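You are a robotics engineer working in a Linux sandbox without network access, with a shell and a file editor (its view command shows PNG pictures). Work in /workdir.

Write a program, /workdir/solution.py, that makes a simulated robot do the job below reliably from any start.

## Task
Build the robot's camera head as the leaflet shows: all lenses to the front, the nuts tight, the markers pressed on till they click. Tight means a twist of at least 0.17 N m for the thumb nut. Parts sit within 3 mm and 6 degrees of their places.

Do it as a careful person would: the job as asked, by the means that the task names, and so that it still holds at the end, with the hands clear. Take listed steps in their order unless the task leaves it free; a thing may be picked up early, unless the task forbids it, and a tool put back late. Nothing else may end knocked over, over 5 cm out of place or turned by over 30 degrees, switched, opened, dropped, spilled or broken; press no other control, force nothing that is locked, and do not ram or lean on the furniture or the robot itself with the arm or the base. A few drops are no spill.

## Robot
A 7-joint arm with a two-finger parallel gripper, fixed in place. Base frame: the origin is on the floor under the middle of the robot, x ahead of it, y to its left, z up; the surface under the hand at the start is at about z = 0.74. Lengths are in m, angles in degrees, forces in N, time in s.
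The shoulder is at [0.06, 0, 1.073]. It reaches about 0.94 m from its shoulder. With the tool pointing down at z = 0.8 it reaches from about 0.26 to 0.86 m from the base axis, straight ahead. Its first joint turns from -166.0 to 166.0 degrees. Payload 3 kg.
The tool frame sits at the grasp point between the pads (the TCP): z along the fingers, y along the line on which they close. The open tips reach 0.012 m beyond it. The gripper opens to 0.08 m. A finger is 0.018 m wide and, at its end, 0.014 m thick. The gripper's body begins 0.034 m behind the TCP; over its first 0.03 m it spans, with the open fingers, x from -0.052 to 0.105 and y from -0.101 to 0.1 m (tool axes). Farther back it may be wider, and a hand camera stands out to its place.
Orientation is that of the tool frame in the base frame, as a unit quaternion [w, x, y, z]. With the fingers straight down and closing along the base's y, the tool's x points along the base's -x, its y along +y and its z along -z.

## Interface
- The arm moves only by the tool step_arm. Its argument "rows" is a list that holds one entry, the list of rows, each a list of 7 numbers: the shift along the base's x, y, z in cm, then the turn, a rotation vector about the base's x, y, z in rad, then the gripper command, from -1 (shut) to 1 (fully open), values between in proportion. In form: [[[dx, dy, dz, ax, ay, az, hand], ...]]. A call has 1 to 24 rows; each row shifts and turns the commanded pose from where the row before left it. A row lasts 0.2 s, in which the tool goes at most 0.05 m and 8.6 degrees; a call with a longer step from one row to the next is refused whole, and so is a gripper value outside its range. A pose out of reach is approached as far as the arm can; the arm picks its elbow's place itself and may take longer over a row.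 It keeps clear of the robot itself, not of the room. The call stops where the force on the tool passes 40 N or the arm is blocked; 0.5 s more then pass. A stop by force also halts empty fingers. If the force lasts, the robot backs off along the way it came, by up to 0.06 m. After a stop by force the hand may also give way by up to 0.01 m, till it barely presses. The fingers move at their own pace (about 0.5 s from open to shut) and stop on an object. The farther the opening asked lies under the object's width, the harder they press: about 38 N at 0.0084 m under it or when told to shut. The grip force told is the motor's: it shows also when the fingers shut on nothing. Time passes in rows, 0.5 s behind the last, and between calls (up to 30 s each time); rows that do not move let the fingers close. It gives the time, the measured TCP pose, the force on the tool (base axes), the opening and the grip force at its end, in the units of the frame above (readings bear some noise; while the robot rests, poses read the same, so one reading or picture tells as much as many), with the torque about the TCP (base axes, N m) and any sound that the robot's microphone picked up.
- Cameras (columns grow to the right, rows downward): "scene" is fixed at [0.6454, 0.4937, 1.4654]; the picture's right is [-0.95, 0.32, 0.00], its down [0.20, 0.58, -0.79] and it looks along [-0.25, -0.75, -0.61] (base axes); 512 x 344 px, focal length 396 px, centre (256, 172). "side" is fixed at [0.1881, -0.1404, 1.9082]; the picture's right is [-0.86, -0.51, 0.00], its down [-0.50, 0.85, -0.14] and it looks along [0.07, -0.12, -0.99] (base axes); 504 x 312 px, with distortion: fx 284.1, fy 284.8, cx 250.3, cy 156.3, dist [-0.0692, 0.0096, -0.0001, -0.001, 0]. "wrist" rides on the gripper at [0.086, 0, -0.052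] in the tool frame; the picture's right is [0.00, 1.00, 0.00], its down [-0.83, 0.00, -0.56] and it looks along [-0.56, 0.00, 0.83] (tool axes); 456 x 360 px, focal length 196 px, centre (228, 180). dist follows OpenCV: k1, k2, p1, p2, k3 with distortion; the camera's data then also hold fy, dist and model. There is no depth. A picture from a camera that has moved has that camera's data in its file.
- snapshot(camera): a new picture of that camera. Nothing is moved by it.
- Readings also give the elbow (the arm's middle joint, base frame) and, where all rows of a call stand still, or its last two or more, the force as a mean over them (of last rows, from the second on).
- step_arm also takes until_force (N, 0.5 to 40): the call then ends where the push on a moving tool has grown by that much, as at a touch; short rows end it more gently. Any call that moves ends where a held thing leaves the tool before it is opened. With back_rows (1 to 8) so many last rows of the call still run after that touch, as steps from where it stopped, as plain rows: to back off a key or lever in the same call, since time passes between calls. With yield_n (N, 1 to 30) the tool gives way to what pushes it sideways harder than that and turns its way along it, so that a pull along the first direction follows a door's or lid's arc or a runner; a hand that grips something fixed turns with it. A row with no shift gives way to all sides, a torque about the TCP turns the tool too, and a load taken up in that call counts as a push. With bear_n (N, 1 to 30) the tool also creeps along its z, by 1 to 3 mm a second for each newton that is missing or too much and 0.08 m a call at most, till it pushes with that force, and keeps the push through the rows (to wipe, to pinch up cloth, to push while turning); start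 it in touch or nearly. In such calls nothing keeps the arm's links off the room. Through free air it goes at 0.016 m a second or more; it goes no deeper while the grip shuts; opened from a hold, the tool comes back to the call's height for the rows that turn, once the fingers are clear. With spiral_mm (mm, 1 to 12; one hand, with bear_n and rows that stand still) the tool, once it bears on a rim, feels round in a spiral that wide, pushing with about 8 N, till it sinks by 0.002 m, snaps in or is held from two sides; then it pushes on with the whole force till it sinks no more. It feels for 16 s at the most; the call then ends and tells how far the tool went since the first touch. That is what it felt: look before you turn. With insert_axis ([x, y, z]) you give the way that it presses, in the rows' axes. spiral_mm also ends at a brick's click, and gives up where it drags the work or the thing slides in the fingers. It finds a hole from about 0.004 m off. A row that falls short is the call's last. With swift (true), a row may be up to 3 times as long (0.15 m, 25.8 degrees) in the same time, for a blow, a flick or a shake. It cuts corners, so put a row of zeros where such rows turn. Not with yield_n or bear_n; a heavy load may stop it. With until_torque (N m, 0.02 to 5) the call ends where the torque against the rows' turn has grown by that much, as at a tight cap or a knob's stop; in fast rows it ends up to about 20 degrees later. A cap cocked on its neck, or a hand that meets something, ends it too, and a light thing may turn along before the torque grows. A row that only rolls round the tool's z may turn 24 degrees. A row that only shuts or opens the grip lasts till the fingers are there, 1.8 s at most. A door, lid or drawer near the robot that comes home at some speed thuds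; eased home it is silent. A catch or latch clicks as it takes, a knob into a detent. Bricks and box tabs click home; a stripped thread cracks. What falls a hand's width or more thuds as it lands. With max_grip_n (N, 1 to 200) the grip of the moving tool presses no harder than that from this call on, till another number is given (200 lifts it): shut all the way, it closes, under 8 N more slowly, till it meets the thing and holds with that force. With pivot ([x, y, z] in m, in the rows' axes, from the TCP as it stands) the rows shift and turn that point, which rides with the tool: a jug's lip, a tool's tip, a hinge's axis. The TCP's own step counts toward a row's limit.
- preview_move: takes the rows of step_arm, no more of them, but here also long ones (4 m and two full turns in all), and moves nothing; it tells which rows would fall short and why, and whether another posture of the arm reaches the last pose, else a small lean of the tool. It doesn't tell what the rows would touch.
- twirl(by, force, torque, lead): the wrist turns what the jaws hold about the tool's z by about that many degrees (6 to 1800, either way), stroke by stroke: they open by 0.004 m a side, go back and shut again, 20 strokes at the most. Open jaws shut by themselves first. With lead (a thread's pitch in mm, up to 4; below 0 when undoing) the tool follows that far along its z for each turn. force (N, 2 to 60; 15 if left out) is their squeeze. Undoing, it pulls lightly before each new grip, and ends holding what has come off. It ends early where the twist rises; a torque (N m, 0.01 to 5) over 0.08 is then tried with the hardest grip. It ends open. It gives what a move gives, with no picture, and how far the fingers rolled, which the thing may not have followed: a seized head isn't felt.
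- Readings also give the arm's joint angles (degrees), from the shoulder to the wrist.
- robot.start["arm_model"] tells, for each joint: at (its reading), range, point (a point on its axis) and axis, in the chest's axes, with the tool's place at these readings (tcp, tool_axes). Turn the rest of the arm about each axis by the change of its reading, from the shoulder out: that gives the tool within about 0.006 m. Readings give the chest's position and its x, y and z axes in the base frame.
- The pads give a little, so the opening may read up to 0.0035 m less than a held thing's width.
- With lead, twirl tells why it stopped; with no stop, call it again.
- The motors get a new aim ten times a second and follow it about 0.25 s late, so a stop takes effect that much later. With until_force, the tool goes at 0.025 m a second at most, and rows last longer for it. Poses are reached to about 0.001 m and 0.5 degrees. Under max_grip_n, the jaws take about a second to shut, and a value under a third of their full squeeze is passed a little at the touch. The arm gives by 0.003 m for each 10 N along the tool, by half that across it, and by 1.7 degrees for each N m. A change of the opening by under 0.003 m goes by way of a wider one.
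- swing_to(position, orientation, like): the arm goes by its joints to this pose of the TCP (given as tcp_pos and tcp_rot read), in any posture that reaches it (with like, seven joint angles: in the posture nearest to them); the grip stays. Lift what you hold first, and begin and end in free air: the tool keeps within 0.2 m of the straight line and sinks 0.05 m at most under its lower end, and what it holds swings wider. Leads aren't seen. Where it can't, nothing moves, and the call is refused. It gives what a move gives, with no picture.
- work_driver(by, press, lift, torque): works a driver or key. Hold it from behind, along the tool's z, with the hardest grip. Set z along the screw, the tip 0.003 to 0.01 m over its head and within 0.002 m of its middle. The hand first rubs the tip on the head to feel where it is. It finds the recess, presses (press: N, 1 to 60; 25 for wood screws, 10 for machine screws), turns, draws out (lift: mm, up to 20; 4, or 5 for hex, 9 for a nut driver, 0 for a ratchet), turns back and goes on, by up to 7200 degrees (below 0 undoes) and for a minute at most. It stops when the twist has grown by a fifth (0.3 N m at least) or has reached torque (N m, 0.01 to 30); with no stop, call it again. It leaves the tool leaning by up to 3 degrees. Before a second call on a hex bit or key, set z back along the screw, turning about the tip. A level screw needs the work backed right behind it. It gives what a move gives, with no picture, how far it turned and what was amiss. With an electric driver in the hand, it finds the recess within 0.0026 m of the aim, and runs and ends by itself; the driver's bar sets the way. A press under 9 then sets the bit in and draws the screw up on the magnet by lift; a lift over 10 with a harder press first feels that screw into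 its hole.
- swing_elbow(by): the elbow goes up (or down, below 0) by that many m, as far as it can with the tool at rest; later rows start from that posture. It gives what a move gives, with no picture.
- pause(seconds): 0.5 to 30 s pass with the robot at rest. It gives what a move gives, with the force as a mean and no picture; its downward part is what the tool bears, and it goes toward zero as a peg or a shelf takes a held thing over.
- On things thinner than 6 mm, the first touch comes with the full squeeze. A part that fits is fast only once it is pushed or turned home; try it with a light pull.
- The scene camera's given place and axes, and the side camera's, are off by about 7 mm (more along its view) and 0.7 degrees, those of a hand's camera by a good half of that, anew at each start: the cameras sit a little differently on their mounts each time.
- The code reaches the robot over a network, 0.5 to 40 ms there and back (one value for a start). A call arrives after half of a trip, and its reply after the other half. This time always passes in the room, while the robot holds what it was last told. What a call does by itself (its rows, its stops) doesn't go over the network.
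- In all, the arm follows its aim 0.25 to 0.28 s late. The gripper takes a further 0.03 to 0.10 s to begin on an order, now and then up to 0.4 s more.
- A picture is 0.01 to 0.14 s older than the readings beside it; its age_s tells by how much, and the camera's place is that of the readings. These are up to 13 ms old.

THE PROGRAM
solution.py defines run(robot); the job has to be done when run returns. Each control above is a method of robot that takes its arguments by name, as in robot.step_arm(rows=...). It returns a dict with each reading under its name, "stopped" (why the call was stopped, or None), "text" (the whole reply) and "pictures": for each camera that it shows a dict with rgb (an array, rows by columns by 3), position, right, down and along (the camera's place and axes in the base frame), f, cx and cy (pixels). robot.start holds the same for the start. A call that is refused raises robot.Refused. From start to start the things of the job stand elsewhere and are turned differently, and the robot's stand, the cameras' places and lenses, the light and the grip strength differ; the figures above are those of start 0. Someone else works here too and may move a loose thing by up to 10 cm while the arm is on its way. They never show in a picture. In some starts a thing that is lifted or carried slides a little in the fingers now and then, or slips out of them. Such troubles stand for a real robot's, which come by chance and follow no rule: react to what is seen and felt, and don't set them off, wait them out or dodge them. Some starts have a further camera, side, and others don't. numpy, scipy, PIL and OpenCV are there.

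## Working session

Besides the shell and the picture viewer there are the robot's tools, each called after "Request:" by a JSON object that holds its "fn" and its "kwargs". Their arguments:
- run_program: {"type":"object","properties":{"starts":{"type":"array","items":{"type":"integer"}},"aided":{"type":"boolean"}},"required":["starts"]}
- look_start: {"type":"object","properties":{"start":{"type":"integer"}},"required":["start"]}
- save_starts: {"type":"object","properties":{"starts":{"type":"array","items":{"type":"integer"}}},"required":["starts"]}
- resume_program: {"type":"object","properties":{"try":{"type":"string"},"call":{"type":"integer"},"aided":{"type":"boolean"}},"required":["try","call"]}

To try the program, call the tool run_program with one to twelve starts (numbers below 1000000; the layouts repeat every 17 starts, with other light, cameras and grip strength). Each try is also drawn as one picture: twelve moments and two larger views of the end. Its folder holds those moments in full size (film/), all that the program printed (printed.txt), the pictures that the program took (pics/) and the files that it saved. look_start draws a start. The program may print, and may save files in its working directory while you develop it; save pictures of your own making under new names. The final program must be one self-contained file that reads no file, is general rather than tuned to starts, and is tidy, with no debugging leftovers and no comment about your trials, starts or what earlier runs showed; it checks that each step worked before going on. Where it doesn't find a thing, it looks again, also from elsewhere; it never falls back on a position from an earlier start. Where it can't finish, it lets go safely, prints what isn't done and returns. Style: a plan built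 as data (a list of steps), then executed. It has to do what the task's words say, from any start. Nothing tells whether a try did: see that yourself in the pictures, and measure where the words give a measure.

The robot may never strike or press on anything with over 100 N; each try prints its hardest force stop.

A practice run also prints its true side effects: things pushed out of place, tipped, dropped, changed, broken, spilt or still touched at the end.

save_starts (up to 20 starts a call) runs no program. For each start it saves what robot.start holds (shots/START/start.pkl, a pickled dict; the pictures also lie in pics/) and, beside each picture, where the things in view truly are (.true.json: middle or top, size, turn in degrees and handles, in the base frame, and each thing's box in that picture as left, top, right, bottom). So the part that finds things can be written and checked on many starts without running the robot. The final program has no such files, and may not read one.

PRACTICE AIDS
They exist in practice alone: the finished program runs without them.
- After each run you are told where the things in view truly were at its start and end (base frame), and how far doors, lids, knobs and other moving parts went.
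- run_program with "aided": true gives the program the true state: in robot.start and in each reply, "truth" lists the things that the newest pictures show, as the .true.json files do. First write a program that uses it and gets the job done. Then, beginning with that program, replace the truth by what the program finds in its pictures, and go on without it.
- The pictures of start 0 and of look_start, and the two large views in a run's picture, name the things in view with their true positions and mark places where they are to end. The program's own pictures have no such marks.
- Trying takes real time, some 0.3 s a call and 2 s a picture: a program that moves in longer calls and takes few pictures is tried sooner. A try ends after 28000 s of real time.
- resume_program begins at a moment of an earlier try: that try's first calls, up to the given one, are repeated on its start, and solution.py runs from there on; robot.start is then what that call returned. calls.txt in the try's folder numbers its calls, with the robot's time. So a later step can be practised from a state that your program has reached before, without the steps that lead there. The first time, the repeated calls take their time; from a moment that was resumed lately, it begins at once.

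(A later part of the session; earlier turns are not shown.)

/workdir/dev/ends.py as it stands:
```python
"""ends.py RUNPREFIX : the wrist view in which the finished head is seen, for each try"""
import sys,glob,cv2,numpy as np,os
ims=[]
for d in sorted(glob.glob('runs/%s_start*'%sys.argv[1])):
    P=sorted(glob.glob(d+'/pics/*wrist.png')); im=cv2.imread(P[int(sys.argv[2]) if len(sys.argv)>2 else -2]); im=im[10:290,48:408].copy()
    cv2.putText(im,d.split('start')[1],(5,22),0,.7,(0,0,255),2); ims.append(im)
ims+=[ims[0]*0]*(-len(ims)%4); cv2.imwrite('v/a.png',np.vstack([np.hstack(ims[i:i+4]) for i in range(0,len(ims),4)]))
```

Request:
{"fn": "run_program", "kwargs": {"starts": [148,152,159,144,145,146,147,149,150,151,153,154]}}

```text
start 148: the program ran to its end; ended at 1439 s after 587 calls; force stops 0; side effects: none; picture: runs/037_start148/film.png
truly, at the start (base frame, m): head base middle [0.403, 0.445, 0.793], turned -45.0 degrees; blue camera middle [0.24, 0.57, 0.756], turned -72.0 degrees; blue camera middle [0.291, 0.716, 0.756], turned -77.0 degrees; orange camera middle [0.107, 0.661, 0.757], turned -12.0 degrees; circuit board middle [0.29, 0.291, 0.751], turned 163.0 degrees; spacer middle [0.332, 0.354, 0.761], turned -98.0 degrees; spacer middle [0.092, 0.725, 0.761], turned -162.0 degrees; spacer middle [0.242, 0.684, 0.761], turned -16.0 degrees; spacer middle [0.139, 0.569, 0.761], turned 66.0 degrees; top plate middle [0.648, 0.262, 0.768], turned -44.0 degrees; depth sensor middle [0.376, 0.198, 0.753], turned -40.0 degrees; yellow lamp middle [0.525, 0.528, 0.755], turned -56.0 degrees; yellow lamp middle [0.691, 0.371, 0.755], turned -55.0 degrees; thumb nut middle [0.501, 0.227, 0.747], turned -134.0 degrees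; thumb nut middle [0.451, 0.145, 0.747], turned -59.0 degrees; thumb nut middle [0.502, 0.294, 0.747], turned -45.0 degrees
truly, at the end (base frame, m): head base middle [0.404, 0.446, 0.793], turned -46.0 degrees; blue camera middle [0.342, 0.471, 0.802], turned -46.0 degrees; blue camera middle [0.427, 0.382, 0.802], turned -46.0 degrees; orange camera middle [0.389, 0.431, 0.803], turned -46.0 degrees; circuit board middle [0.424, 0.464, 0.797], turned 134.0 degrees; spacer middle [0.501, 0.391, 0.807], turned -68.0 degrees; spacer middle [0.351, 0.545, 0.807], turned 170.0 degrees; spacer middle [0.306, 0.5, 0.807], turned -32.0 degrees; spacer middle [0.456, 0.345, 0.807], turned 32.0 degrees; top plate middle [0.404, 0.446, 0.836], turned -46.0 degrees; depth sensor middle [0.396, 0.438, 0.847], turned -46.0 degrees; yellow lamp middle [0.462, 0.384, 0.849], turned -46.0 degrees; yellow lamp middle [0.345, 0.505, 0.849], turned -45.0 degrees; thumb nut middle [0.306, 0.501, 0.841], turned -73.0 degrees; thumb nut middle [0.456, 0.346, 0.841], turned -88.0 degrees; thumb nut middle [0.502, 0.39, 0.841], turned -157.0 degrees
END at 1439 s

start 152: the program ran to its end; ended at 1425 s after 573 calls; force stops 0; side effects: none; picture: runs/037_start152/film.png
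truly, at the start (base frame, m): head base middle [0.583, 0.032, 0.793], turned -92.0 degrees; blue camera middle [0.504, 0.255, 0.756], turned -109.0 degrees; blue camera middle [0.671, 0.31, 0.756], turned -99.0 degrees; orange camera middle [0.636, 0.384, 0.757], turned -73.0 degrees; circuit board middle [0.531, 0.458, 0.751], turned 62.0 degrees; spacer middle [0.448, 0.352, 0.761], turned 157.0 degrees; spacer middle [0.356, 0.391, 0.761], turned 167.0 degrees; spacer middle [0.612, 0.266, 0.761], turned 80.0 degrees; spacer middle [0.448, 0.121, 0.761], turned 54.0 degrees; top plate middle [0.564, -0.3, 0.768], turned -113.0 degrees; depth sensor middle [0.389, -0.021, 0.753], turned 164.0 degrees; yellow lamp middle [0.335, -0.36, 0.755], turned -170.0 degrees; yellow lamp middle [0.676, -0.132, 0.755], turned -27.0 degrees; thumb nut middle [0.453, -0.123, 0.747], turned -76.0 degrees; thumb nut middle [0.347, -0.086, 0.747], turned -126.0 degrees; thumb nut middle [0.379, -0.256, 0.747], turned -83.0 degrees
truly, at the end (base frame, m): head base middle [0.583, 0.032, 0.793], turned -92.0 degrees; blue camera middle [0.558, 0.095, 0.802], turned -92.0 degrees; blue camera middle [0.554, -0.028, 0.802], turned -93.0 degrees; orange camera middle [0.562, 0.033, 0.803], turned -93.0 degrees; circuit board middle [0.61, 0.031, 0.797], turned -92.0 degrees; spacer middle [0.555, 0.141, 0.807], turned 125.0 degrees; spacer middle [0.546, -0.074, 0.807], turned 109.0 degrees; spacer middle [0.619, 0.139, 0.807], turned 63.0 degrees; top plate middle [0.583, 0.033, 0.836], turned -92.0 degrees; depth sensor middle [0.572, 0.033, 0.847], turned -92.0 degrees; yellow lamp middle [0.585, 0.117, 0.849], turned -92.0 degrees; yellow lamp middle [0.578, -0.052, 0.849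], turned -93.0 degrees; thumb nut middle [0.546, -0.075, 0.841], turned -92.0 degrees; thumb nut middle [0.619, 0.139, 0.841], turned -123.0 degrees; thumb nut middle [0.61, -0.077, 0.841], turned -106.0 degrees; thumb nut middle [0.555, 0.141, 0.841], turned 45.0 degrees
END at 1425 s

start 159: the program ran to its end; ended at 1457 s after 563 calls; force stops 0; side effects: none; picture: runs/037_start159/film.png
truly, at the start (base frame, m): head base middle [0.601, 0.408, 0.793], turned -128.0 degrees; blue camera middle [0.546, 0.595, 0.756], turned 120.0 degrees; blue camera middle [0.519, 0.494, 0.756], turned -43.0 degrees; orange camera middle [0.478, 0.731, 0.757], turned -69.0 degrees; circuit board middle [0.214, 0.57, 0.751], turned -124.0 degrees; spacer middle [0.287, 0.531, 0.761], turned -89.0 degrees; spacer middle [0.367, 0.711, 0.761], turned -32.0 degrees; spacer middle [0.4, 0.663, 0.761], turned 100.0 degrees; spacer middle [0.373, 0.515, 0.761], turned -130.0 degrees; top plate middle [0.861, 0.205, 0.768], turned -49.0 degrees; depth sensor middle [0.459, 0.244, 0.753], turned -44.0 degrees; yellow lamp middle [0.72, -0.047, 0.755], turned -165.0 degrees; yellow lamp middle [0.761, 0.372, 0.755], turned 163.0 degrees; thumb nut middle [0.645, 0.22, 0.747], turned 61.0 degrees; thumb nut middle [0.563, 0.153, 0.747], turned 66.0 degrees; thumb nut middle [0.727, 0.104, 0.747], turned -32.0 degrees
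truly, at the end (base frame, m): head base middle [0.6, 0.407, 0.793], turned -129.0 degrees; blue camera middle [0.54, 0.376, 0.802], turned -129.0 degrees; blue camera middle [0.618, 0.472, 0.802], turned -130.0 degrees; orange camera middle [0.584, 0.42, 0.803], turned -130.0 degrees; circuit board middle [0.621, 0.39, 0.797], turned -129.0 degrees; spacer middle [0.555, 0.303, 0.807], turned -117.0 degrees; spacer middle [0.506, 0.344, 0.807], turned -56.0 degrees; spacer middle [0.693, 0.47, 0.807], turned 74.0 degrees; spacer middle [0.643, 0.512, 0.807], turned -167.0 degrees; top plate middle [0.599, 0.407, 0.836], turned -130.0 degrees; depth sensor middle [0.591, 0.414, 0.847], turned -130.0 degrees; yellow lamp middle [0.652, 0.473, 0.849], turned -129.0 degrees; yellow lamp middle [0.545, 0.344, 0.849], turned -130.0 degrees; thumb nut middle [0.556, 0.304, 0.841], turned 36.0 degrees; thumb nut middle [0.643, 0.511, 0.841], turned 62.0 degrees; thumb nut middle [0.506, 0.344, 0.841], turned -80.0 degrees
END at 1457 s

start 144: the program ran to its end; ended at 1636 s after 616 calls; force stops 0; side effects: none; picture: runs/037_start144/film.png
truly, at the start (base frame, m): head base middle [0.435, 0.415, 0.793], turned -42.0 degrees; blue camera middle [0.342, 0.604, 0.756], turned -47.0 degrees; blue camera middle [0.393, 0.722, 0.756], turned -34.0 degrees; orange camera middle [0.246, 0.748, 0.757], turned 152.0 degrees; circuit board middle [0.271, 0.566, 0.751], turned -69.0 degrees; spacer middle [0.427, 0.604, 0.761], turned 115.0 degrees; spacer middle [0.235, 0.36, 0.761], turned 103.0 degrees; spacer middle [0.244, 0.309, 0.761], turned 39.0 degrees; spacer middle [0.103, 0.6, 0.761], turned -177.0 degrees; top plate middle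 [0.665, 0.258, 0.768], turned -45.0 degrees; depth sensor middle [0.568, 0.243, 0.753], turned -47.0 degrees; yellow lamp middle [0.322, 0.325, 0.755], turned 154.0 degrees; yellow lamp middle [0.637, 0.175, 0.755], turned -50.0 degrees; thumb nut middle [0.368, 0.219, 0.747], turned 137.0 degrees; thumb nut middle [0.492, 0.149, 0.747], turned 74.0 degrees; thumb nut middle [0.512, 0.236, 0.747], turned -63.0 degrees
truly, at the end (base frame, m): head base middle [0.434, 0.414, 0.793], turned -42.0 degrees; blue camera middle [0.37, 0.435, 0.802], turned -42.0 degrees; blue camera middle [0.462, 0.353, 0.802], turned -42.0 degrees; orange camera middle [0.42, 0.399, 0.803], turned -41.0 degrees; circuit board middle [0.452, 0.435, 0.797], turned 138.0 degrees; spacer middle [0.374, 0.51, 0.807], turned 132.0 degrees; spacer middle [0.493, 0.318, 0.807], turned 76.0 degrees; spacer middle [0.332, 0.462, 0.807], turned 41.0 degrees; spacer middle [0.536, 0.366, 0.807], turned 127.0 degrees; top plate middle [0.434, 0.413, 0.836], turned -42.0 degrees; depth sensor middle [0.427, 0.405, 0.847], turned -42.0 degrees; yellow lamp middle [0.495, 0.356, 0.849], turned -41.0 degrees; yellow lamp middle [0.37, 0.468, 0.849], turned -42.0 degrees; thumb nut middle [0.493, 0.318, 0.841], turned 120.0 degrees; thumb nut middle [0.374, 0.51, 0.841], turned 64.0 degrees; thumb nut middle [0.536, 0.366, 0.841], turned -84.0 degrees
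END at 1636 s

start 145: the program ran to its end; ended at 1563 s after 581 calls; force stops 0; side effects: none; picture: runs/037_start145/film.png
truly, at the start (base frame, m): head base middle [0.092, 0.548, 0.793], turned -179.0 degrees; blue camera middle [-0.064, 0.531, 0.756], turned 179.0 degrees; blue camera middle [-0.082, 0.643, 0.756], turned -4.0 degrees; orange camera middle [-0.209, 0.53, 0.757], turned -17.0 degrees; circuit board middle [0.184, 0.36, 0.751], turned -75.0 degrees; spacer middle [-0.339, 0.583, 0.761], turned -143.0 degrees; spacer middle [-0.264, 0.427, 0.761], turned 23.0 degrees; spacer middle [-0.293, 0.292, 0.761], turned -167.0 degrees; spacer middle [0.078, 0.313, 0.761], turned 160.0 degrees; top plate middle [0.458, 0.538, 0.768], turned -6.0 degrees; depth sensor middle [0.321, 0.303, 0.753], turned 164.0 degrees; yellow lamp middle [0.325, 0.751, 0.755], turned 150.0 degrees; yellow lamp middle [0.452, 0.293, 0.755], turned 168.0 degrees; thumb nut middle [0.255, 0.445, 0.747], turned 71.0 degrees; thumb nut middle [0.374, 0.441, 0.747], turned -31.0 degrees; thumb nut middle [0.447, 0.447, 0.747], turned -145.0 degrees
truly, at the end (base frame, m): head base middle [0.093, 0.548, 0.793], turned 180.0 degrees; blue camera middle [0.03, 0.575, 0.802], turned -179.0 degrees; blue camera middle [0.155, 0.575, 0.802], turned -180.0 degrees; orange camera middle [0.093, 0.567, 0.803], turned 180.0 degrees; circuit board middle [0.093, 0.519, 0.797], turned -180.0 degrees; spacer middle [0.201, 0.516, 0.807], turned 173.0 degrees; spacer middle [-0.016, 0.579, 0.807], turned -7.0 degrees; spacer middle [-0.016, 0.516, 0.807], turned 148.0 degrees; spacer middle [0.201, 0.579, 0.807], turned 160.0 degrees; top plate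 middle [0.092, 0.548, 0.836], turned 180.0 degrees; depth sensor middle [0.092, 0.559, 0.847], turned 180.0 degrees; yellow lamp middle [0.009, 0.549, 0.849], turned 180.0 degrees; yellow lamp middle [0.176, 0.549, 0.849], turned 179.0 degrees; thumb nut middle [-0.015, 0.516, 0.841], turned 139.0 degrees; thumb nut middle [-0.015, 0.58, 0.841], turned -9.0 degrees; thumb nut middle [0.201, 0.515, 0.841], turned -142.0 degrees
END at 1563 s

start 146: the program ran to its end; ended at 1517 s after 591 calls; force stops 0; side effects: none; picture: runs/037_start146/film.png
truly, at the start (base frame, m): head base middle [0.316, 0.42, 0.793], turned 29.0 degrees; blue camera middle [0.267, 0.647, 0.756], turned -25.0 degrees; blue camera middle [0.195, 0.691, 0.756], turned 18.0 degrees; orange camera middle [0.285, 0.77, 0.757], turned 46.0 degrees; circuit board middle [0.037, 0.729, 0.751], turned -55.0 degrees; spacer middle [0.169, 0.784, 0.761], turned -118.0 degrees; spacer middle [-0.015, 0.555, 0.761], turned -140.0 degrees; spacer middle [0.213, 0.267, 0.761], turned 171.0 degrees; spacer middle [0.223, 0.593, 0.761], turned 53.0 degrees; top plate middle [0.551, 0.251, 0.768], turned -22.0 degrees; depth sensor middle [0.35, 0.136, 0.753], turned -5.0 degrees; yellow lamp middle [0.601, 0.041, 0.755], turned -145.0 degrees; yellow lamp middle [0.519, 0.01, 0.755], turned -63.0 degrees; thumb nut middle [0.274, 0.206, 0.747], turned -66.0 degrees; thumb nut middle [0.359, 0.24, 0.747], turned -47.0 degrees; thumb nut middle [0.441, 0.166, 0.747], turned -51.0 degrees
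truly, at the end (base frame, m): head base middle [0.316, 0.419, 0.793], turned 30.0 degrees; blue camera middle [0.383, 0.427, 0.802], turned 30.0 degrees; blue camera middle [0.276, 0.365, 0.802], turned 30.0 degrees; orange camera middle [0.326, 0.401, 0.803], turned 31.0 degrees; circuit board middle [0.302, 0.443, 0.797], turned -150.0 degrees; spacer middle [0.207, 0.392, 0.807], turned -124.0 degrees; spacer middle [0.393, 0.5, 0.807], turned 174.0 degrees; spacer middle [0.425, 0.445, 0.807], turned 142.0 degrees; spacer middle [0.239, 0.336, 0.807], turned 23.0 degrees; top plate middle [0.317, 0.419, 0.836], turned 30.0 degrees; depth sensor middle [0.322, 0.409, 0.847], turned 30.0 degrees; yellow lamp middle [0.245, 0.376, 0.849], turned 30.0 degrees; yellow lamp middle [0.391, 0.46, 0.849], turned 30.0 degrees; thumb nut middle [0.239, 0.337, 0.841], turned -75.0 degrees; thumb nut middle [0.425, 0.445, 0.841], turned -44.0 degrees; thumb nut middle [0.393, 0.501, 0.841], turned -40.0 degrees
END at 1517 s

start 147: the program ran to its end; ended at 5703 s after 2037 calls; force stops 0; side effects: none; picture: runs/037_start147/film.png
truly, at the start (base frame, m): head base middle [0.403, 0.445, 0.793], turned -45.0 degrees; blue camera middle [0.333, 0.621, 0.756], turned -58.0 degrees; blue camera middle [0.292, 0.682, 0.756], turned -34.0 degrees; orange camera middle [0.186, 0.74, 0.757], turned -28.0 degrees; circuit board middle [0.235, 0.37, 0.751], turned 17.0 degrees; spacer middle [0.221, 0.661, 0.761], turned -152.0 degrees; spacer middle [0.102, 0.448, 0.761], turned -62.0 degrees; spacer middle [0.344, 0.312, 0.761], turned 77.0 degrees; spacer middle [0.52, 0.537, 0.761], turned 45.0 degrees; top plate middle [0.629, 0.301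, 0.768], turned -40.0 degrees; depth sensor middle [0.391, 0.204, 0.753], turned 137.0 degrees; yellow lamp middle [0.619, 0.068, 0.755], turned -20.0 degrees; yellow lamp middle [0.528, 0.21, 0.755], turned 176.0 degrees; thumb nut middle [0.38, 0.293, 0.747], turned -42.0 degrees; thumb nut middle [0.459, 0.249, 0.747], turned 118.0 degrees; thumb nut middle [0.443, 0.088, 0.747], turned -40.0 degrees
truly, at the end (base frame, m): head base middle [0.402, 0.445, 0.793], turned -45.0 degrees; blue camera middle [0.427, 0.383, 0.802], turned -45.0 degrees; blue camera middle [0.34, 0.47, 0.802], turned -45.0 degrees; orange camera middle [0.388, 0.431, 0.803], turned -45.0 degrees; circuit board middle [0.422, 0.465, 0.797], turned -45.0 degrees; spacer middle [0.304, 0.499, 0.807], turned -167.0 degrees; spacer middle [0.349, 0.543, 0.807], turned -97.0 degrees; spacer middle [0.456, 0.346, 0.807], turned 59.0 degrees; spacer middle [0.501, 0.391, 0.807], turned 45.0 degrees; top plate middle [0.402, 0.445, 0.836], turned -45.0 degrees; depth sensor middle [0.395, 0.437, 0.847], turned -45.0 degrees; yellow lamp middle [0.567, 0.119, 0.752], turned -78.0 degrees; yellow lamp middle [0.342, 0.504, 0.849], turned -45.0 degrees; thumb nut middle [0.501, 0.391, 0.841], turned -99.0 degrees; thumb nut middle [0.349, 0.544, 0.841], turned 123.0 degrees; thumb nut middle [0.303, 0.498, 0.841], turned 28.0 degrees
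NOT DONE right lamp, check the upp
END at 5703 s

start 149: the program ran to its end; ended at 1454 s after 582 calls; force stops 0; side effects: none; picture: runs/037_start149/film.png
truly, at the start (base frame, m): head base middle [0.372, 0.429, 0.793], turned -147.0 degrees; blue camera middle [0.347, 0.673, 0.756], turned 120.0 degrees; blue camera middle [0.307, 0.568, 0.756], turned -60.0 degrees; orange camera middle [0.199, 0.754, 0.757], turned -64.0 degrees; circuit board middle [0.392, 0.787, 0.751], turned -169.0 degrees; spacer middle [0.207, 0.628, 0.761], turned -168.0 degrees; spacer middle [0.056, 0.488, 0.761], turned 33.0 degrees; spacer middle [0.156, 0.348, 0.761], turned -131.0 degrees; spacer middle [0.164, 0.389, 0.761], turned 45.0 degrees; top plate middle [0.669, 0.299, 0.768], turned -49.0 degrees; depth sensor middle [0.599, 0.201, 0.753], turned -23.0 degrees; yellow lamp middle [0.594, 0.083, 0.755], turned -179.0 degrees; yellow lamp middle [0.742, 0.095, 0.755], turned -18.0 degrees; thumb nut middle [0.497, 0.328, 0.747], turned -125.0 degrees; thumb nut middle [0.38, 0.222, 0.747], turned -51.0 degrees; thumb nut middle [0.504, 0.184, 0.747], turned -46.0 degrees
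truly, at the end (base frame, m): head base middle [0.372, 0.429, 0.793], turned -147.0 degrees; blue camera middle [0.306, 0.418, 0.802], turned -147.0 degrees; blue camera middle [0.409, 0.485, 0.802], turned -147.0 degrees; orange camera middle [0.362, 0.446, 0.803], turned -147.0 degrees; circuit board middle [0.388, 0.406, 0.797], turned -148.0 degrees; spacer middle [0.48, 0.461, 0.807], turned 162.0 degrees; spacer middle [0.299, 0.344, 0.807], turned 51.0 degrees; spacer middle [0.445, 0.514, 0.807], turned -158.0 degrees; spacer middle [0.264, 0.398, 0.807], turned 5.0 degrees; top plate middle [0.372, 0.43, 0.836], turned -147.0 degrees; depth sensor middle [0.366, 0.439, 0.847], turned -147.0 degrees; yellow lamp middle [0.442, 0.477, 0.849], turned -147.0 degrees; yellow lamp middle [0.301, 0.385, 0.849], turned -149.0 degrees; thumb nut middle [0.48, 0.46, 0.841], turned -96.0 degrees; thumb nut middle [0.445, 0.514, 0.841], turned -52.0 degrees; thumb nut middle [0.298, 0.344, 0.841], turned -53.0 degrees
END at 1454 s

start 150: the program ran to its end; ended at 1527 s after 578 calls; force stops 0; side effects: none; picture: runs/037_start150/film.png
truly, at the start (base frame, m): head base middle [0.523, 0.446, 0.793], turned -36.0 degrees; blue camera middle [0.446, 0.613, 0.756], turned -42.0 degrees; blue camera middle [0.352, 0.601, 0.756], turned -122.0 degrees; orange camera middle [0.286, 0.689, 0.757], turned -117.0 degrees; circuit board middle [0.125, 0.618, 0.751], turned 20.0 degrees; spacer middle [0.203, 0.42, 0.761], turned 150.0 degrees; spacer middle [0.342, 0.788, 0.761], turned -98.0 degrees; spacer middle [0.366, 0.702, 0.761], turned 167.0 degrees; spacer middle [0.172, 0.714, 0.761], turned -166.0 degrees; top plate middle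 [0.708, 0.231, 0.768], turned -58.0 degrees; depth sensor middle [0.411, 0.341, 0.753], turned -17.0 degrees; yellow lamp middle [0.728, 0.023, 0.755], turned -5.0 degrees; yellow lamp middle [0.488, 0.241, 0.755], turned -101.0 degrees; thumb nut middle [0.426, 0.23, 0.747], turned -22.0 degrees; thumb nut middle [0.548, 0.184, 0.747], turned 118.0 degrees; thumb nut middle [0.643, 0.12, 0.747], turned -6.0 degrees
truly, at the end (base frame, m): head base middle [0.522, 0.445, 0.793], turned -37.0 degrees; blue camera middle [0.555, 0.386, 0.802], turned -37.0 degrees; blue camera middle [0.456, 0.46, 0.802], turned -37.0 degrees; orange camera middle [0.509, 0.428, 0.803], turned -37.0 degrees; circuit board middle [0.539, 0.467, 0.797], turned -37.0 degrees; spacer middle [0.417, 0.484, 0.807], turned 122.0 degrees; spacer middle [0.628, 0.405, 0.807], turned -88.0 degrees; spacer middle [0.589, 0.353, 0.807], turned 149.0 degrees; spacer middle [0.454, 0.536, 0.807], turned 164.0 degrees; top plate middle [0.521, 0.445, 0.836], turned -37.0 degrees; depth sensor middle [0.515, 0.436, 0.847], turned -37.0 degrees; yellow lamp middle [0.588, 0.393, 0.849], turned -37.0 degrees; yellow lamp middle [0.453, 0.495, 0.849], turned -37.0 degrees; thumb nut middle [0.416, 0.484, 0.841], turned -70.0 degrees; thumb nut middle [0.589, 0.354, 0.841], turned 125.0 degrees; thumb nut middle [0.455, 0.535, 0.841], turned 7.0 degrees
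END at 1527 s

start 151: the program ran to its end; ended at 1418 s after 558 calls; force stops 0; side effects: none; picture: runs/037_start151/film.png
truly, at the start (base frame, m): head base middle [0.519, -0.082, 0.793], turned -104.0 degrees; blue camera middle [0.482, 0.142, 0.756], turned -85.0 degrees; blue camera middle [0.571, 0.12, 0.756], turned -81.0 degrees; orange camera middle [0.555, 0.219, 0.757], turned -61.0 degrees; circuit board middle [0.474, 0.29, 0.751], turned 103.0 degrees; spacer middle [0.355, 0.317, 0.761], turned -23.0 degrees; spacer middle [0.284, 0.185, 0.761], turned 72.0 degrees; spacer middle [0.374, -0.031, 0.761], turned -7.0 degrees; spacer middle [0.282, -0.144, 0.761], turned 102.0 degrees; top plate middle [0.508, -0.377, 0.768], turned -108.0 degrees; depth sensor middle [0.304, -0.477, 0.753], turned -114.0 degrees; yellow lamp middle [0.666, -0.378, 0.755], turned 69.0 degrees; yellow lamp middle [0.401, -0.245, 0.755], turned 176.0 degrees; thumb nut middle [0.301, -0.078, 0.747], turned 64.0 degrees; thumb nut middle [0.349, -0.234, 0.747], turned -105.0 degrees; thumb nut middle [0.334, -0.368, 0.747], turned -77.0 degrees
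truly, at the end (base frame, m): head base middle [0.514, -0.079, 0.793], turned -105.0 degrees; blue camera middle [0.504, -0.012, 0.802], turned -105.0 degrees; blue camera middle [0.472, -0.132, 0.802], turned -105.0 degrees; orange camera middle [0.495, -0.073, 0.803], turned -105.0 degrees; circuit board middle [0.541, -0.086, 0.797], turned 76.0 degrees; spacer middle [0.573, 0.018, 0.807], turned -82.0 degrees; spacer middle [0.517, -0.191, 0.807], turned 36.0 degrees; spacer middle [0.511, 0.034, 0.807], turned -9.0 degrees; spacer middle [0.456, -0.175, 0.807], turned 81.0 degrees; top plate middle [0.514, -0.079, 0.836], turned -105.0 degrees; depth sensor middle [0.503, -0.076, 0.85], turned -105.0 degrees; yellow lamp middle [0.534, 0.002, 0.849], turned -105.0 degrees; yellow lamp middle [0.49, -0.16, 0.849], turned -105.0 degrees; thumb nut middle [0.518, -0.191, 0.841], turned 42.0 degrees; thumb nut middle [0.572, 0.018, 0.841], turned -90.0 degrees; thumb nut middle [0.456, -0.175, 0.841], turned -77.0 degrees
END at 1418 s

start 153: the program ran to its end; ended at 1496 s after 600 calls; force stops 0; side effects: none; picture: runs/037_start153/film.png
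truly, at the start (base frame, m): head base middle [0.41, -0.297, 0.793], turned -135.0 degrees; blue camera middle [0.52, -0.131, 0.756], turned -45.0 degrees; blue camera middle [0.589, -0.166, 0.756], turned -124.0 degrees; orange camera middle [0.766, -0.184, 0.757], turned -101.0 degrees; circuit board middle [0.48, 0.038, 0.751], turned 162.0 degrees; spacer middle [0.3, -0.264, 0.761], turned -115.0 degrees; spacer middle [0.5, -0.401, 0.761], turned 124.0 degrees; spacer middle [0.543, -0.197, 0.761], turned -118.0 degrees; spacer middle [0.308, -0.21, 0.761], turned 134.0 degrees; top plate middle [0.235, -0.539, 0.768], turned -125.0 degrees; depth sensor middle [0.107, -0.312, 0.753], turned -103.0 degrees; yellow lamp middle [0.238, -0.395, 0.755], turned 144.0 degrees; yellow lamp middle [0.121, -0.664, 0.755], turned 117.0 degrees; thumb nut middle [0.239, -0.209, 0.747], turned 134.0 degrees; thumb nut middle [0.188, -0.443, 0.747], turned -99.0 degrees; thumb nut middle [0.138, -0.498, 0.747], turned -158.0 degrees
truly, at the end (base frame, m): head base middle [0.409, -0.297, 0.793], turned -136.0 degrees; blue camera middle [0.346, -0.321, 0.802], turned -136.0 degrees; blue camera middle [0.434, -0.234, 0.802], turned -136.0 degrees; orange camera middle [0.395, -0.282, 0.803], turned -136.0 degrees; circuit board middle [0.428, -0.317, 0.797], turned -135.0 degrees; spacer middle [0.309, -0.349, 0.807], turned -100.0 degrees; spacer middle [0.465, -0.198, 0.807], turned 137.0 degrees; spacer middle [0.508, -0.244, 0.807], turned 174.0 degrees; top plate middle [0.409, -0.297, 0.836], turned -136.0 degrees; depth sensor middle [0.402, -0.29, 0.847], turned -136.0 degrees; yellow lamp middle [0.348, -0.355, 0.849], turned -136.0 degrees; yellow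 lamp middle [0.468, -0.238, 0.849], turned -136.0 degrees; thumb nut middle [0.354, -0.395, 0.841], turned 110.0 degrees; thumb nut middle [0.464, -0.198, 0.841], turned -33.0 degrees; thumb nut middle [0.309, -0.349, 0.841], turned -163.0 degrees; thumb nut middle [0.509, -0.244, 0.841], turned -74.0 degrees
END at 1496 s

start 154: the program ran to its end; ended at 1771 s after 712 calls; force stops 0; side effects: none; picture: runs/037_start154/film.png
truly, at the start (base frame, m): head base middle [0.534, 0.01, 0.793], turned 168.0 degrees; blue camera middle [0.565, 0.148, 0.756], turned -64.0 degrees; blue camera middle [0.53, 0.245, 0.756], turned -69.0 degrees; orange camera middle [0.625, 0.322, 0.757], turned 42.0 degrees; circuit board middle [0.333, 0.206, 0.751], turned 119.0 degrees; spacer middle [0.348, 0.313, 0.761], turned 132.0 degrees; spacer middle [0.499, 0.357, 0.761], turned 164.0 degrees; spacer middle [0.509, 0.143, 0.761], turned 87.0 degrees; spacer middle [0.674, 0.162, 0.761], turned -146.0 degrees; top plate middle [0.613, -0.293, 0.768], turned -107.0 degrees; depth sensor middle [0.569, -0.497, 0.753], turned -24.0 degrees; yellow lamp middle [0.384, -0.352, 0.755], turned -176.0 degrees; yellow lamp middle [0.365, -0.432, 0.755], turned -112.0 degrees; thumb nut middle [0.427, -0.127, 0.747], turned 124.0 degrees; thumb nut middle [0.417, -0.215, 0.747], turned -80.0 degrees; thumb nut middle [0.421, -0.292, 0.747], turned -75.0 degrees
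truly, at the end (base frame, m): head base middle [0.533, 0.011, 0.793], turned 168.0 degrees; blue camera middle [0.478, 0.049, 0.802], turned 168.0 degrees; blue camera middle [0.599, 0.024, 0.802], turned 168.0 degrees; orange camera middle [0.537, 0.03, 0.803], turned 168.0 degrees; circuit board middle [0.528, -0.017, 0.797], turned 168.0 degrees; spacer middle [0.421, 0.001, 0.807], turned -18.0 degrees; spacer middle [0.632, -0.043, 0.807], turned 118.0 degrees; spacer middle [0.433, 0.064, 0.807], turned -169.0 degrees; spacer middle [0.645, 0.02, 0.807], turned -156.0 degrees; top plate middle [0.532, 0.011, 0.836], turned 168.0 degrees; depth sensor middle [0.534, 0.021, 0.847], turned 168.0 degrees; yellow lamp middle [0.614, -0.004, 0.849], turned 170.0 degrees; yellow lamp middle [0.45, 0.029, 0.849], turned 168.0 degrees; thumb nut middle [0.632, -0.042, 0.841], turned 150.0 degrees; thumb nut middle [0.645, 0.02, 0.841], turned -177.0 degrees; thumb nut middle [0.42, 0.001, 0.841], turned -49.0 degrees
END at 1771 s
```

```bash
cd /workdir && for d in runs/037_*; do echo "== $d"; grep -h -E "setback|NOT DONE" $d/printed.txt | cut -c1-200; grep -h -E "BUG|DETOUR" $d/log.txt | cut -c1-200 | head -8; done; python dev/ends.py 037
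```

```text
== runs/037_start144
 567 1526.3   DETOUR lamp cost 19 2.8s lean 0/0 w 22 to r0
== runs/037_start145
  78  138.2   DETOUR blue camera cost 26 2.7s lean 0/0 w 56 to r0
 532 1461.5   DETOUR lamp cost 28 3.7s lean 18/18 w 25 to r0
== runs/037_start146
  65  104.2   DETOUR orange camera cost 28 4.5s lean 18/18 w 42 to r0
== runs/037_start147
NOT DONE right lamp, check the upp
 598 1595.5   DETOUR lamp cost 36 1.0s lean 0/0 w 22 to r1
 631 1685.5   DETOUR lamp cost 38 1.1s lean 0/0 w 22 to r1
 665 1782.1   DETOUR lamp cost 29 0.1s lean 30/54 w 22 to r0
 694 1860.3   DETOUR lamp cost 39 0.1s lean 40/32 w 22 to r1
 727 1955.5   DETOUR lamp cost 38 1.1s lean 0/0 w 22 to r1
 761 2052.8   DETOUR lamp cost 38 1.4s lean 1/0 w 22 to r1
 796 2152.3   DETOUR lamp cost 38 1.1s lean 0/0 w 22 to r1
 830 2248.7   DETOUR lamp cost 38 1.1s lean 1/0 w 22 to r1
== runs/037_start148
== runs/037_start149
 112  183.4   DETOUR circuit board cost 35 1.3s lean 19/18 w 32 to r0
== runs/037_start150
== runs/037_start151
== runs/037_start152
== runs/037_start153
 553 1394.5   DETOUR lamp cost 19 2.9s lean 0/0 w 22 to r0
== runs/037_start154
 299  548.5   DETOUR thumb nut cost 53 0.4s lean 53/28 w 24 to r1
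 327  613.7   DETOUR thumb nut cost 33 0.7s lean 20/52 w 24 to r0
== runs/037_start159
```

View /workdir/v/a.png

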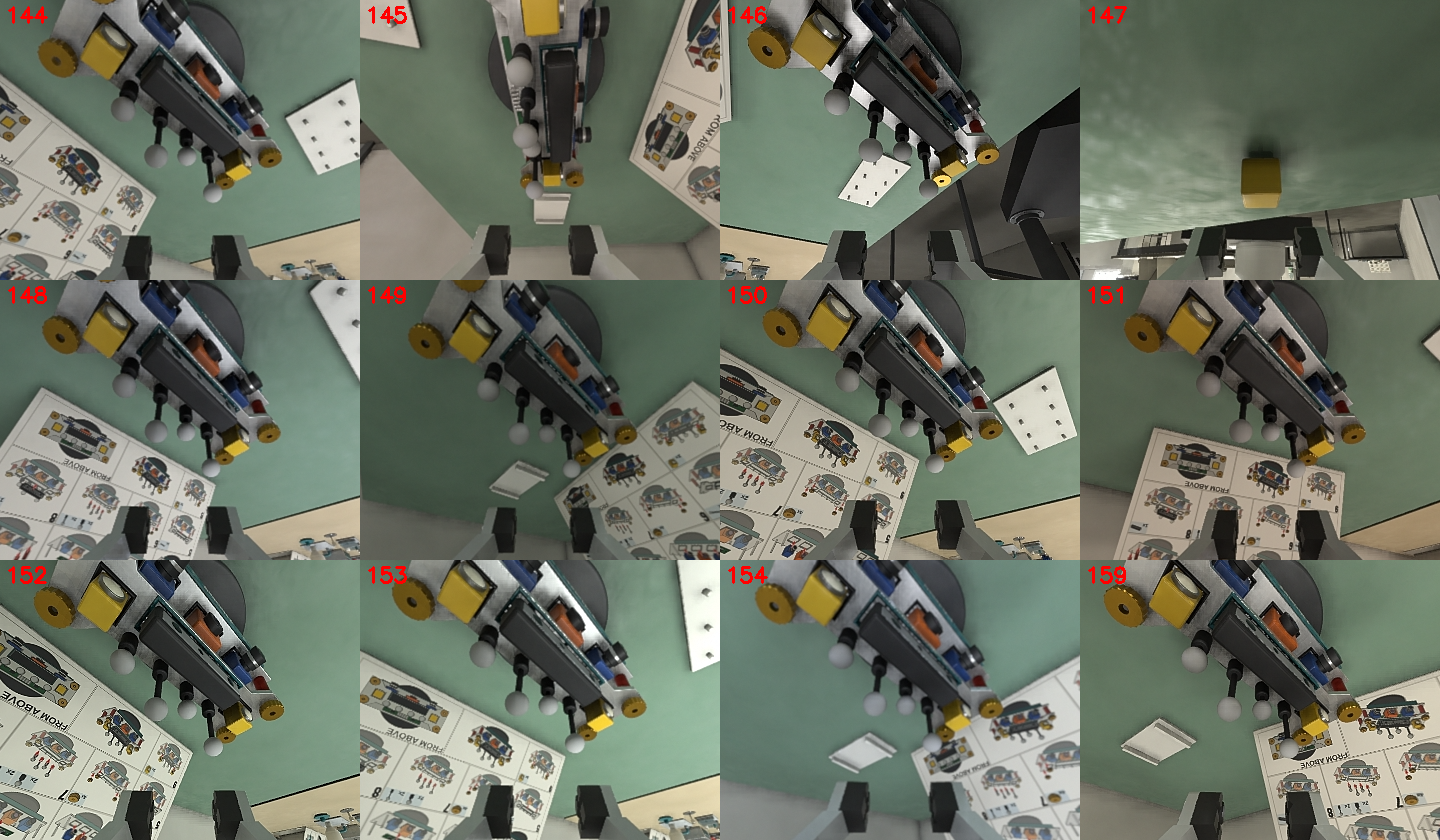

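```bash
cd /workdir && grep -n -E "MISHAP|DETOUR|STEP|step_" runs/037_start147/log.txt | tail -70 | cut -c1-170; cat dev/trace.py | head -130
```

```text
547:1023 2795.2   DETOUR lamp cost 38 1.2s lean 0/0 w 22 to r1
553:1038 2835.7   CALL step_arm {'until_force': 3} | stopped in row 15: TOUCH F [0.9, -0.1, -0.7] T [-0.01, 0.02, 0.02] z 760.0 w 21.2
560:1057 2893.0   DETOUR lamp cost 28 0.0s lean 40/32 w 22 to r0
566:1072 2928.3   CALL step_arm {'until_force': 3} | stopped in row 15: TOUCH F [0.3, -0.1, 0.2] T [0.03, 0.03, -0.01] z 768.4 w 21.6
572:1086 2972.1   DETOUR lamp cost 39 0.1s lean 39/32 w 22 to r1
578:1100 3007.2   CALL step_arm {'until_force': 3} | stopped in row 15: TOUCH F [1.6, 0.3, 0.8] T [-0.03, 0.02, -0.01] z 762.7 w 21.6
585:1119 3068.3   DETOUR lamp cost 28 0.1s lean 40/32 w 22 to r0
591:1134 3102.6   CALL step_arm {'until_force': 3} | stopped in row 15: TOUCH F [-0.3, 0.0, 0.5] T [-0.03, 0.03, 0.0] z 768.8 w 21.8
597:1148 3147.2   DETOUR lamp cost 39 0.2s lean 40/32 w 22 to r1
604:1164 3189.7 MISHAP the lamp does not come to lie as it should
606:1165 3191.4 STEP 32 right lamp
612:1182 3247.8   DETOUR lamp cost 38 1.6s lean 0/0 w 22 to r1
618:1197 3290.2   CALL step_arm {'until_force': 3} | stopped in row 16: TOUCH F [-0.1, 0.4, 0.4] T [0.02, 0.01, 0.02] z 759.2 w 21.6
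625:1216 3350.2   DETOUR lamp cost 38 1.1s lean 0/0 w 22 to r1
629:1226 3377.6 MISHAP the fingers have shut on nothing
638:1256 3452.9 STEP 32 right lamp
639:1256 3452.9   DETOUR lamp cost 38 1.4s lean 0/0 w 22 to r1
645:1270 3492.9   CALL step_arm {'until_force': 3} | stopped in row 16: TOUCH F [-0.5, -0.4, 1.1] T [-0.02, 0.02, -0.01] z 759.8 w 21.2
652:1289 3550.8   DETOUR lamp cost 38 1.9s lean 0/0 w 22 to r1
658:1304 3593.1   CALL step_arm {'until_force': 3} | stopped in row 15: TOUCH F [-2.0, -1.0, 2.0] T [0.02, 0.04, 0.01] z 760.8 w 21.4
665:1323 3652.0   DETOUR lamp cost 38 1.1s lean 1/0 w 22 to r1
671:1338 3691.6   CALL step_arm {'until_force': 3} | stopped in row 16: TOUCH F [-0.1, -0.4, 0.2] T [0.02, -0.02, -0.03] z 758.8 w 21.4
678:1357 3750.6   DETOUR lamp cost 29 0.1s lean 30/54 w 22 to r0
684:1372 3791.1   CALL step_arm {'until_force': 3} | stopped in row 16: TOUCH F [0.6, -0.3, 0.5] T [0.01, 0.02, 0.02] z 766.4 w 21.2
690:1386 3831.9   DETOUR lamp cost 38 0.1s lean 40/32 w 22 to r1
696:1400 3867.1   CALL step_arm {'until_force': 3} | stopped in row 16: TOUCH F [-0.3, -0.6, -0.2] T [-0.02, 0.02, -0.01] z 763.3 w 21.5
703:1419 3930.9   DETOUR lamp cost 38 1.6s lean 0/0 w 22 to r1
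709:1434 3972.6   CALL step_arm {'until_force': 3} | stopped in row 15: TOUCH F [0.4, -0.4, 0.0] T [0.0, 0.01, -0.01] z 760.1 w 21.2
711:1436 3979.0 MISHAP the lamp does not come to lie as it should
713:1437 3980.8 STEP 32 right lamp
719:1454 4031.9   DETOUR lamp cost 38 1.3s lean 0/0 w 22 to r1
725:1469 4072.3   CALL step_arm {'until_force': 3} | stopped in row 15: TOUCH F [-1.1, -0.2, 2.6] T [-0.03, 0.04, 0.02] z 759.6 w 20.9
732:1488 4131.3   DETOUR lamp cost 29 0.1s lean 30/54 w 22 to r0
738:1503 4173.0   CALL step_arm {'until_force': 3} | stopped in row 15: TOUCH F [1.0, -0.6, 1.2] T [-0.03, 0.01, 0.02] z 765.1 w 21.4
744:1517 4214.6   DETOUR lamp cost 38 0.2s lean 40/32 w 22 to r1
750:1531 4250.9   CALL step_arm {'until_force': 3} | stopped in row 15: TOUCH F [-0.9, -1.3, 1.7] T [-0.02, 0.02, 0.04] z 763.5 w 21.6
757:1550 4315.3   DETOUR lamp cost 29 0.1s lean 30/54 w 22 to r0
763:1565 4354.9   CALL step_arm {'until_force': 3} | stopped in row 16: TOUCH F [-0.3, -0.1, 0.6] T [0.02, 0.03, 0.0] z 765.8 w 21.4
769:1579 4396.2   DETOUR lamp cost 38 0.1s lean 40/32 w 22 to r1
775:1593 4431.3   CALL step_arm {'until_force': 3} | stopped in row 15: TOUCH F [0.1, -0.1, 0.6] T [0.0, 0.02, 0.03] z 763.0 w 21.5
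782:1612 4494.9   DETOUR lamp cost 38 2.1s lean 0/0 w 22 to r1
786:1622 4522.9 MISHAP the fingers have shut on nothing
795:1653 4600.5 STEP 32 right lamp
796:1653 4600.5   DETOUR lamp cost 38 1.7s lean 0/0 w 22 to r1
802:1668 4643.4   CALL step_arm {'until_force': 3} | stopped in row 10: TOUCH F [-0.2, -0.2, 0.6] T [-0.01, 0.02, -0.01] z 773.1 w 21.2
809:1687 4701.1   DETOUR lamp cost 38 1.8s lean 0/0 w 22 to r1
815:1702 4743.0   CALL step_arm {'until_force': 3} | stopped in row 16: TOUCH F [0.1, -0.1, 0.8] T [0.02, 0.03, 0.02] z 759.2 w 21.4
822:1721 4801.9   DETOUR lamp cost 38 1.8s lean 0/0 w 22 to r1
828:1736 4843.7   CALL step_arm {'until_force': 3} | stopped in row 15: TOUCH F [-1.2, -0.6, 1.8] T [-0.02, 0.01, 0.02] z 759.6 w 21.6
835:1755 4902.7   DETOUR lamp cost 38 1.8s lean 1/0 w 22 to r1
841:1770 4944.2   CALL step_arm {'until_force': 3} | stopped in row 15: TOUCH F [0.5, 0.2, 0.8] T [0.01, 0.04, 0.0] z 761.1 w 21.2
848:1789 5002.2   DETOUR lamp cost 38 0.9s lean 0/0 w 22 to r1
854:1804 5041.7   CALL step_arm {'until_force': 3} | stopped in row 15: TOUCH F [0.1, -0.4, 1.2] T [-0.01, 0.0, 0.03] z 759.0 w 21.4
861:1823 5098.4   DETOUR lamp cost 38 0.9s lean 0/0 w 22 to r1
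867:1838 5137.3   CALL step_arm {'until_force': 3} | stopped in row 15: TOUCH F [-0.1, 0.5, 0.2] T [0.0, 0.01, -0.02] z 760.0 w 21.3
869:1840 5143.7 MISHAP the lamp does not come to lie as it should
871:1841 5145.5 STEP 32 right lamp
877:1858 5194.8   DETOUR lamp cost 29 0.0s lean 40/32 w 22 to r0
883:1873 5229.1   CALL step_arm {'until_force': 3} | stopped in row 16: TOUCH F [0.3, -0.9, 1.0] T [-0.03, -0.04, 0.02] z 768.9 w 21.3
889:1887 5274.1   DETOUR lamp cost 39 0.1s lean 39/32 w 22 to r1
895:1901 5308.9   CALL step_arm {'until_force': 3} | stopped in row 16: TOUCH F [1.4, -0.4, 1.2] T [-0.03, 0.01, 0.01] z 762.1 w 21.4
902:1920 5372.0   DETOUR lamp cost 29 0.0s lean 40/32 w 22 to r0
908:1935 5407.0   CALL step_arm {'until_force': 3} | stopped in row 15: TOUCH F [-0.9, 0.0, 0.5] T [0.01, 0.03, -0.02] z 769.5 w 21.7
914:1949 5452.0   DETOUR lamp cost 39 0.1s lean 40/32 w 22 to r1
920:1963 5487.7   CALL step_arm {'until_force': 3} | stopped in row 16: TOUCH F [0.0, -0.2, -0.3] T [0.03, 0.02, 0.01] z 763.0 w 21.9
927:1982 5548.6   DETOUR lamp cost 38 1.1s lean 0/0 w 22 to r1
933:1997 5589.2   CALL step_arm {'until_force': 3} | stopped in row 15: TOUCH F [0.0, -0.7, 0.8] T [0.01, 0.02, 0.02] z 759.8 w 21.5
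940:2016 5647.0   DETOUR lamp cost 38 2.1s lean 1/0 w 22 to r1
946:2031 5689.8   CALL step_arm {'until_force': 3} | stopped in row 16: TOUCH F [-0.4, -0.4, 0.9] T [0.02, -0.03, -0.02] z 759.6 w 21.4
948:2033 5696.6 MISHAP the lamp does not come to lie as it should


# ---- DEV TRACE
import pickle as _pk, time as _time, traceback as _tb, base64 as _b64, zlib as _zl, sys as _sys
_KINDS={k:v for k,v in globals().items() if isinstance(v,Kind)}; _KN={id(v):k for k,v in _KINDS.items()}
_S={'looks':0,'calls':0,'w':None,'quiet':0}
import warnings as _W; _W.filterwarnings('ignore',message='Gimbal')
def _ps(p):
    r=Rotation.from_matrix(p[:3,:3]).as_euler('xyz',degrees=True); return '[%.1f %.1f %.1f|%.1f %.1f %.1f]'%(*(p[:3,3]*1e3),*r)
import builtins as _B
_LOG=open('log.txt','w')
def _log(*a): _B.print('%4d %6.1f'%(_S['calls'],_S['w'].arm.reply['clock']),*a,flush=True,file=_LOG)
_TR=[]
_CALLS=open('calls.pkl','wb')
def _truth(r):
    T=r.get('truth') or []
    if isinstance(T,dict): T=[t for v in T.values() for t in v]
    _S['truth']=T
    for t in T:
        c=np.array(t.get('centre',[0,0,0])); C=[(np.linalg.norm(c-o['centre']),i) for i,o in enumerate(_TR) if o['name']==t['name']]
        if C and min(C)[0]<.003 and abs(_TR[min(C)[1]].get('tilt',0)-t.get('tilt',0))<5: continue
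        if np.linalg.norm(c-_S['w'].arm.pose[:3,3])<.03 and _S['w'].held: continue
        K=[(np.linalg.norm(c-x.middle),x) for x in _S['w'].bench.things if x.kind.name.split()[-1]==t['name'].split()[-1]]
        if K and (min(k[0] for k in K)>.006 or t.get('tilt',0)>20) and 'find the parts' in _S['w'].checked: _log('  TRUTH',t['name'],t['centre'],'yaw',t.get('yaw'),'tilt',t.get('tilt'),'off %.0f'%(min(k[0] for k in K)*1e3))
        _TR.append(t)
def _state(w):
    b=w.bench
    return dict(things=[(_KN[id(t.kind)],t.pose,'arm' if t.host is w.arm else b.things.index(t.host) if t.host in b.things else None,dict(steps=list(t.steps),lost=t.lost,tumbled=t.tumbled,examined=t.examined)) for t in b.things],
        table=b.table,gain=b.gain,correction=b.correction,outline=b.outline,tool=w.arm.pose,width=w.arm.width,calls=_S['calls'],opening=w.arm.opening,checked=list(w.checked),pinch=w.pinch,shunned=list(b.shunned),mounts=list(b.mounts),first=b.first_place,looks=_S['looks'])
def _restore(w,s):
    b=w.bench; b.table,b.gain,b.correction,b.outline=s['table'],s['gain'],s['correction'],s['outline']
    b.things=[Thing(_KINDS[k],p) for k,p,_,_ in s['things']]
    for t,(k,p,h,flags) in zip(b.things,s['things']):
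        t.__dict__.update(flags)
        if h is not None: t.put(p,w.arm if h=='arm' else b.things[h])
    w.arm.opening,w.checked,w.pinch,b.shunned=s['opening'],s['checked'],s.get('pinch'),s.get('shunned',[]); b.mounts=s.get('mounts',[]); b.first_place=s.get('first',b.things[0].middle if b.things else None); _S['calls'],_S['looks']=s['calls'],s['looks']
    w.held=next((t for t in b.things if t.host is w.arm),None)
def _wrap(cls,name,after=None,before=None):
    f=getattr(cls,name)
    def g(self,*a,**k):
        c=before(self,*a,**k) if before else None
        r=f(self,*a,**k)
        if after: after(self,r,c,*a,**k)
        return r
    setattr(cls,name,g)
def _after_call(r,control,k):
    _S['calls']+=1; _S.setdefault('tz',[]).append(r['torque'][2])
    t=r['text']; extra=[l for l in t.split('\n') if not l.startswith(('clock','tcp_','ft_force','torque','gripper_','joint angles','elbow','chest','truth','joints allow','mean force'))]
    odd=r.get('stopped') or control!='step_arm' and control!='swing_to' or 'heard' in t or 'bear_n' in k
    if odd: _log('  CALL',control,{a:b for a,b in k.items() if a not in('rows','like','orientation','position','insert_axis')},'|',' '.join(extra).replace('the force on the tool changed by as much as was asked','TOUCH').replace("; the commanded pose now lies on the row's line, as far along as the tool got",'').replace('; the commanded pose is now the measured one','')[:400],'F',r['ft_force'],'T',r['torque'],'z %.1f w %.1f'%(r['tcp_pos'][2]*1e3,r['gripper_width']*1e3))
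def _after_look(b,v,c):
    _S['calls']+=1; _S['looks']+=1; v.number=_S['looks']
    _pk.dump(dict(_state(_S['w']),truth=_S.get('truth'),png=cv2.imencode('.png',v.raw.astype('u1'))[1],told=v.told,focal=v.focal,centre=v.centre),open('look_%03d.pkl'%_S['looks'],'wb'))
_wrap(Bench,'look',_after_look)
def _quiet(cls,name,after):
    f=getattr(cls,name)
    def g(self,*a,**k):
        _S['quiet']+=1; t=_time.process_time()
        try: r=f(self,*a,**k)
        finally: _S['quiet']-=1
        after(self,r,_time.process_time()-t,*a,**k); return r
    setattr(cls,name,g)
def _sg(x): return 'q %.2f e %.0f r%d %s'%(x.quality,x.evidence,rest_of(x.kind,x.pose),_ps(x.pose))
_wrap(Bench,'match',lambda b,r,c,kind,pose,views,*a,**k: _S['quiet'] or _log('  match',kind.name,[v.number for v in views],'q %.2f e %.0f'%(r.quality,r.evidence),'d',_ps(inverse(pose)@r.pose)))
_quiet(Bench,'ways',lambda b,r,t,thing,views,free:_log('  ways',thing.kind.name,[v.number for v in views],'%.1fs'%t,_sg(r[0]),'d',_ps(inverse(thing.pose)@r[0].pose),'| next',[(round(x.evidence),rest_of(x.kind,x.pose)) for x in r[1:3]]))
_quiet(Bench,'find',lambda b,r,t,thing,views,m,half:_log('  FIND',thing.kind.name,[v.number for v in views],half,'%.1fs'%t,[_sg(x) for x in r[:3]]))
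_quiet(Bench,'strays',lambda b,r,t,thing,views,m,half:half>.05 and _log('  STRAYS',thing.kind.name,[v.number for v in views],half,'%.1fs'%t,[_sg(x) for x in sorted(r,key=lambda x:-x.quality)[:2]]))
_quiet(Bench,'notice',lambda b,r,t,*a:(r or t>4) and _log('  NOTICE',r,'%.1fs'%t))
_quiet(Bench,'take_stock',lambda b,r,t,*a,**k:_log('  stock missing',[x.name for x in r],'%.1fs'%t))
_quiet(Worker,'check_hold',lambda w,r,t,view:_log('  hold' if r else '  HOLD CHANGED',[view.number],'%.1fs'%t,_ps(w.held.local)))
_quiet(Bench,'review',lambda b,r,t,*a:_log('  review lost:',[x.kind.name for x in b.things if x.lost]))
_wrap(Worker,'withstands',lambda w,r,c,*a:_log('  withstands',r,_S['tz'][c:]),lambda *a:len(_S['tz']))
_wrap(Bench,'calibrate',lambda b,r,c,*a:_log('  calibrate',r,'table %.2f'%(b.table*1e3),'corr',_ps(b.correction)))
_p=plan_next
def plan_next(kind,*a):
    t=_time.process_time(); r=_p(kind,*a)
    _log('  route' if r.final else '  DETOUR',kind.name,'cost %.0f'%r.cost,'%.1fs'%(_time.process_time()-t),r.grasp and 'lean %.0f/%.0f w %d to r%d'%(lean_of(r.pick.tool),lean_of(r.place.tool),r.grasp.width,rest_of(kind,r.place.pose))); return r
_wrap(Worker,'pick',lambda w,r,c,thing,*a,**k:r and _log('  picked',thing.kind.name,'w %.1f'%w.arm.width,'local',_ps(thing.local)))
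_wrap(Worker,'lower',lambda w,r,c,*a,**k:_log('  lower short %.2f'%r,'F',w.arm.reply['ft_force'],'off',_ps(inverse(a[0])@w.held.pose)))
_wrap(Worker,'find_parts',lambda w,r,c,*a:[_B.print('       ',t.kind.name,_ps(t.pose),file=_LOG) for t in w.bench.things])
def _before_step(w,step):
    k=[s.name for s in PLAN].index(step.name); _pk.dump(_state(w),open('step_%02d.pkl'%k,'wb')); _log('STEP',k,step.name); _S['step']=k
    if k>=_S.get('stop',99): raise _Stop()
class _Stop(BaseException): pass
for _a in {s.action for s in PLAN}: _wrap(Worker,_a,None,_before_step)
def _after_init(w,r,c,robot):
    _S['w']=w
    if _S.get('resume'): _restore(w,_S['resume'])
_wrap(Worker,'__init__',_after_init)
_mi=Mishap.__init__
def _mishap(self,*a): _log('MISHAP',*a); Exception.__init__(self,*a)
Mishap.__init__=_mishap
_run=run
class _Spy:
    def __init__(s,r): s._r=r
    def __getattr__(s,n):
        f=getattr(s._r,n)
        if n in('start','Refused'): return f
        def g(**k):
            j0,t0=_S['w'].arm.joints,_S['w'].arm.reply['clock']
            try: r=f(**k)
            except s._r.Refused as e: _log('  REFUSED',n,str(e)[:200],j0.round().tolist(),np.round(k.get('like',0)).tolist()); raise
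            if n!='snapshot':
                _pk.dump((_S['calls']+1,n,k,{a:b for a,b in r.items() if a not in('pictures','truth')}),_CALLS); _CALLS.flush()
            if n=='swing_to' and np.abs(np.array(r['joint angles'])-k['like']).max()>8 and not r['stopped']: _log('  ODD SWING',j0.round().tolist(),np.round(k['like']).tolist(),np.round(r['joint angles']).tolist())
            if n=='snapshot':
                try: _truth(r)
                except Exception as e: _log('truth?',repr(e),str(r.get('truth'))[:200])
            else: _after_call(r,n,k)
            return r
        return g
def print(*a,**k):
    _log('PRINT',*a)
    if a[:1]==('NOT DONE:',): _B.print('NOT DONE',a[1][:25])
    e=_sys.exc_info()[1]
    if e is not None and not isinstance(e,Mishap): _tb.print_exc(file=_LOG); _LOG.flush(); _S.get('bug')==repr(e) or _B.print('BUG',repr(e)); _S['bug']=repr(e)
def run(robot):
    try: _run(_Spy(robot)); _B.print('END at %.0f s'%_S['w'].arm.reply['clock'])
    except _Stop: _B.print('stopped as asked')
    except Exception: _tb.print_exc(file=_sys.stdout)
```

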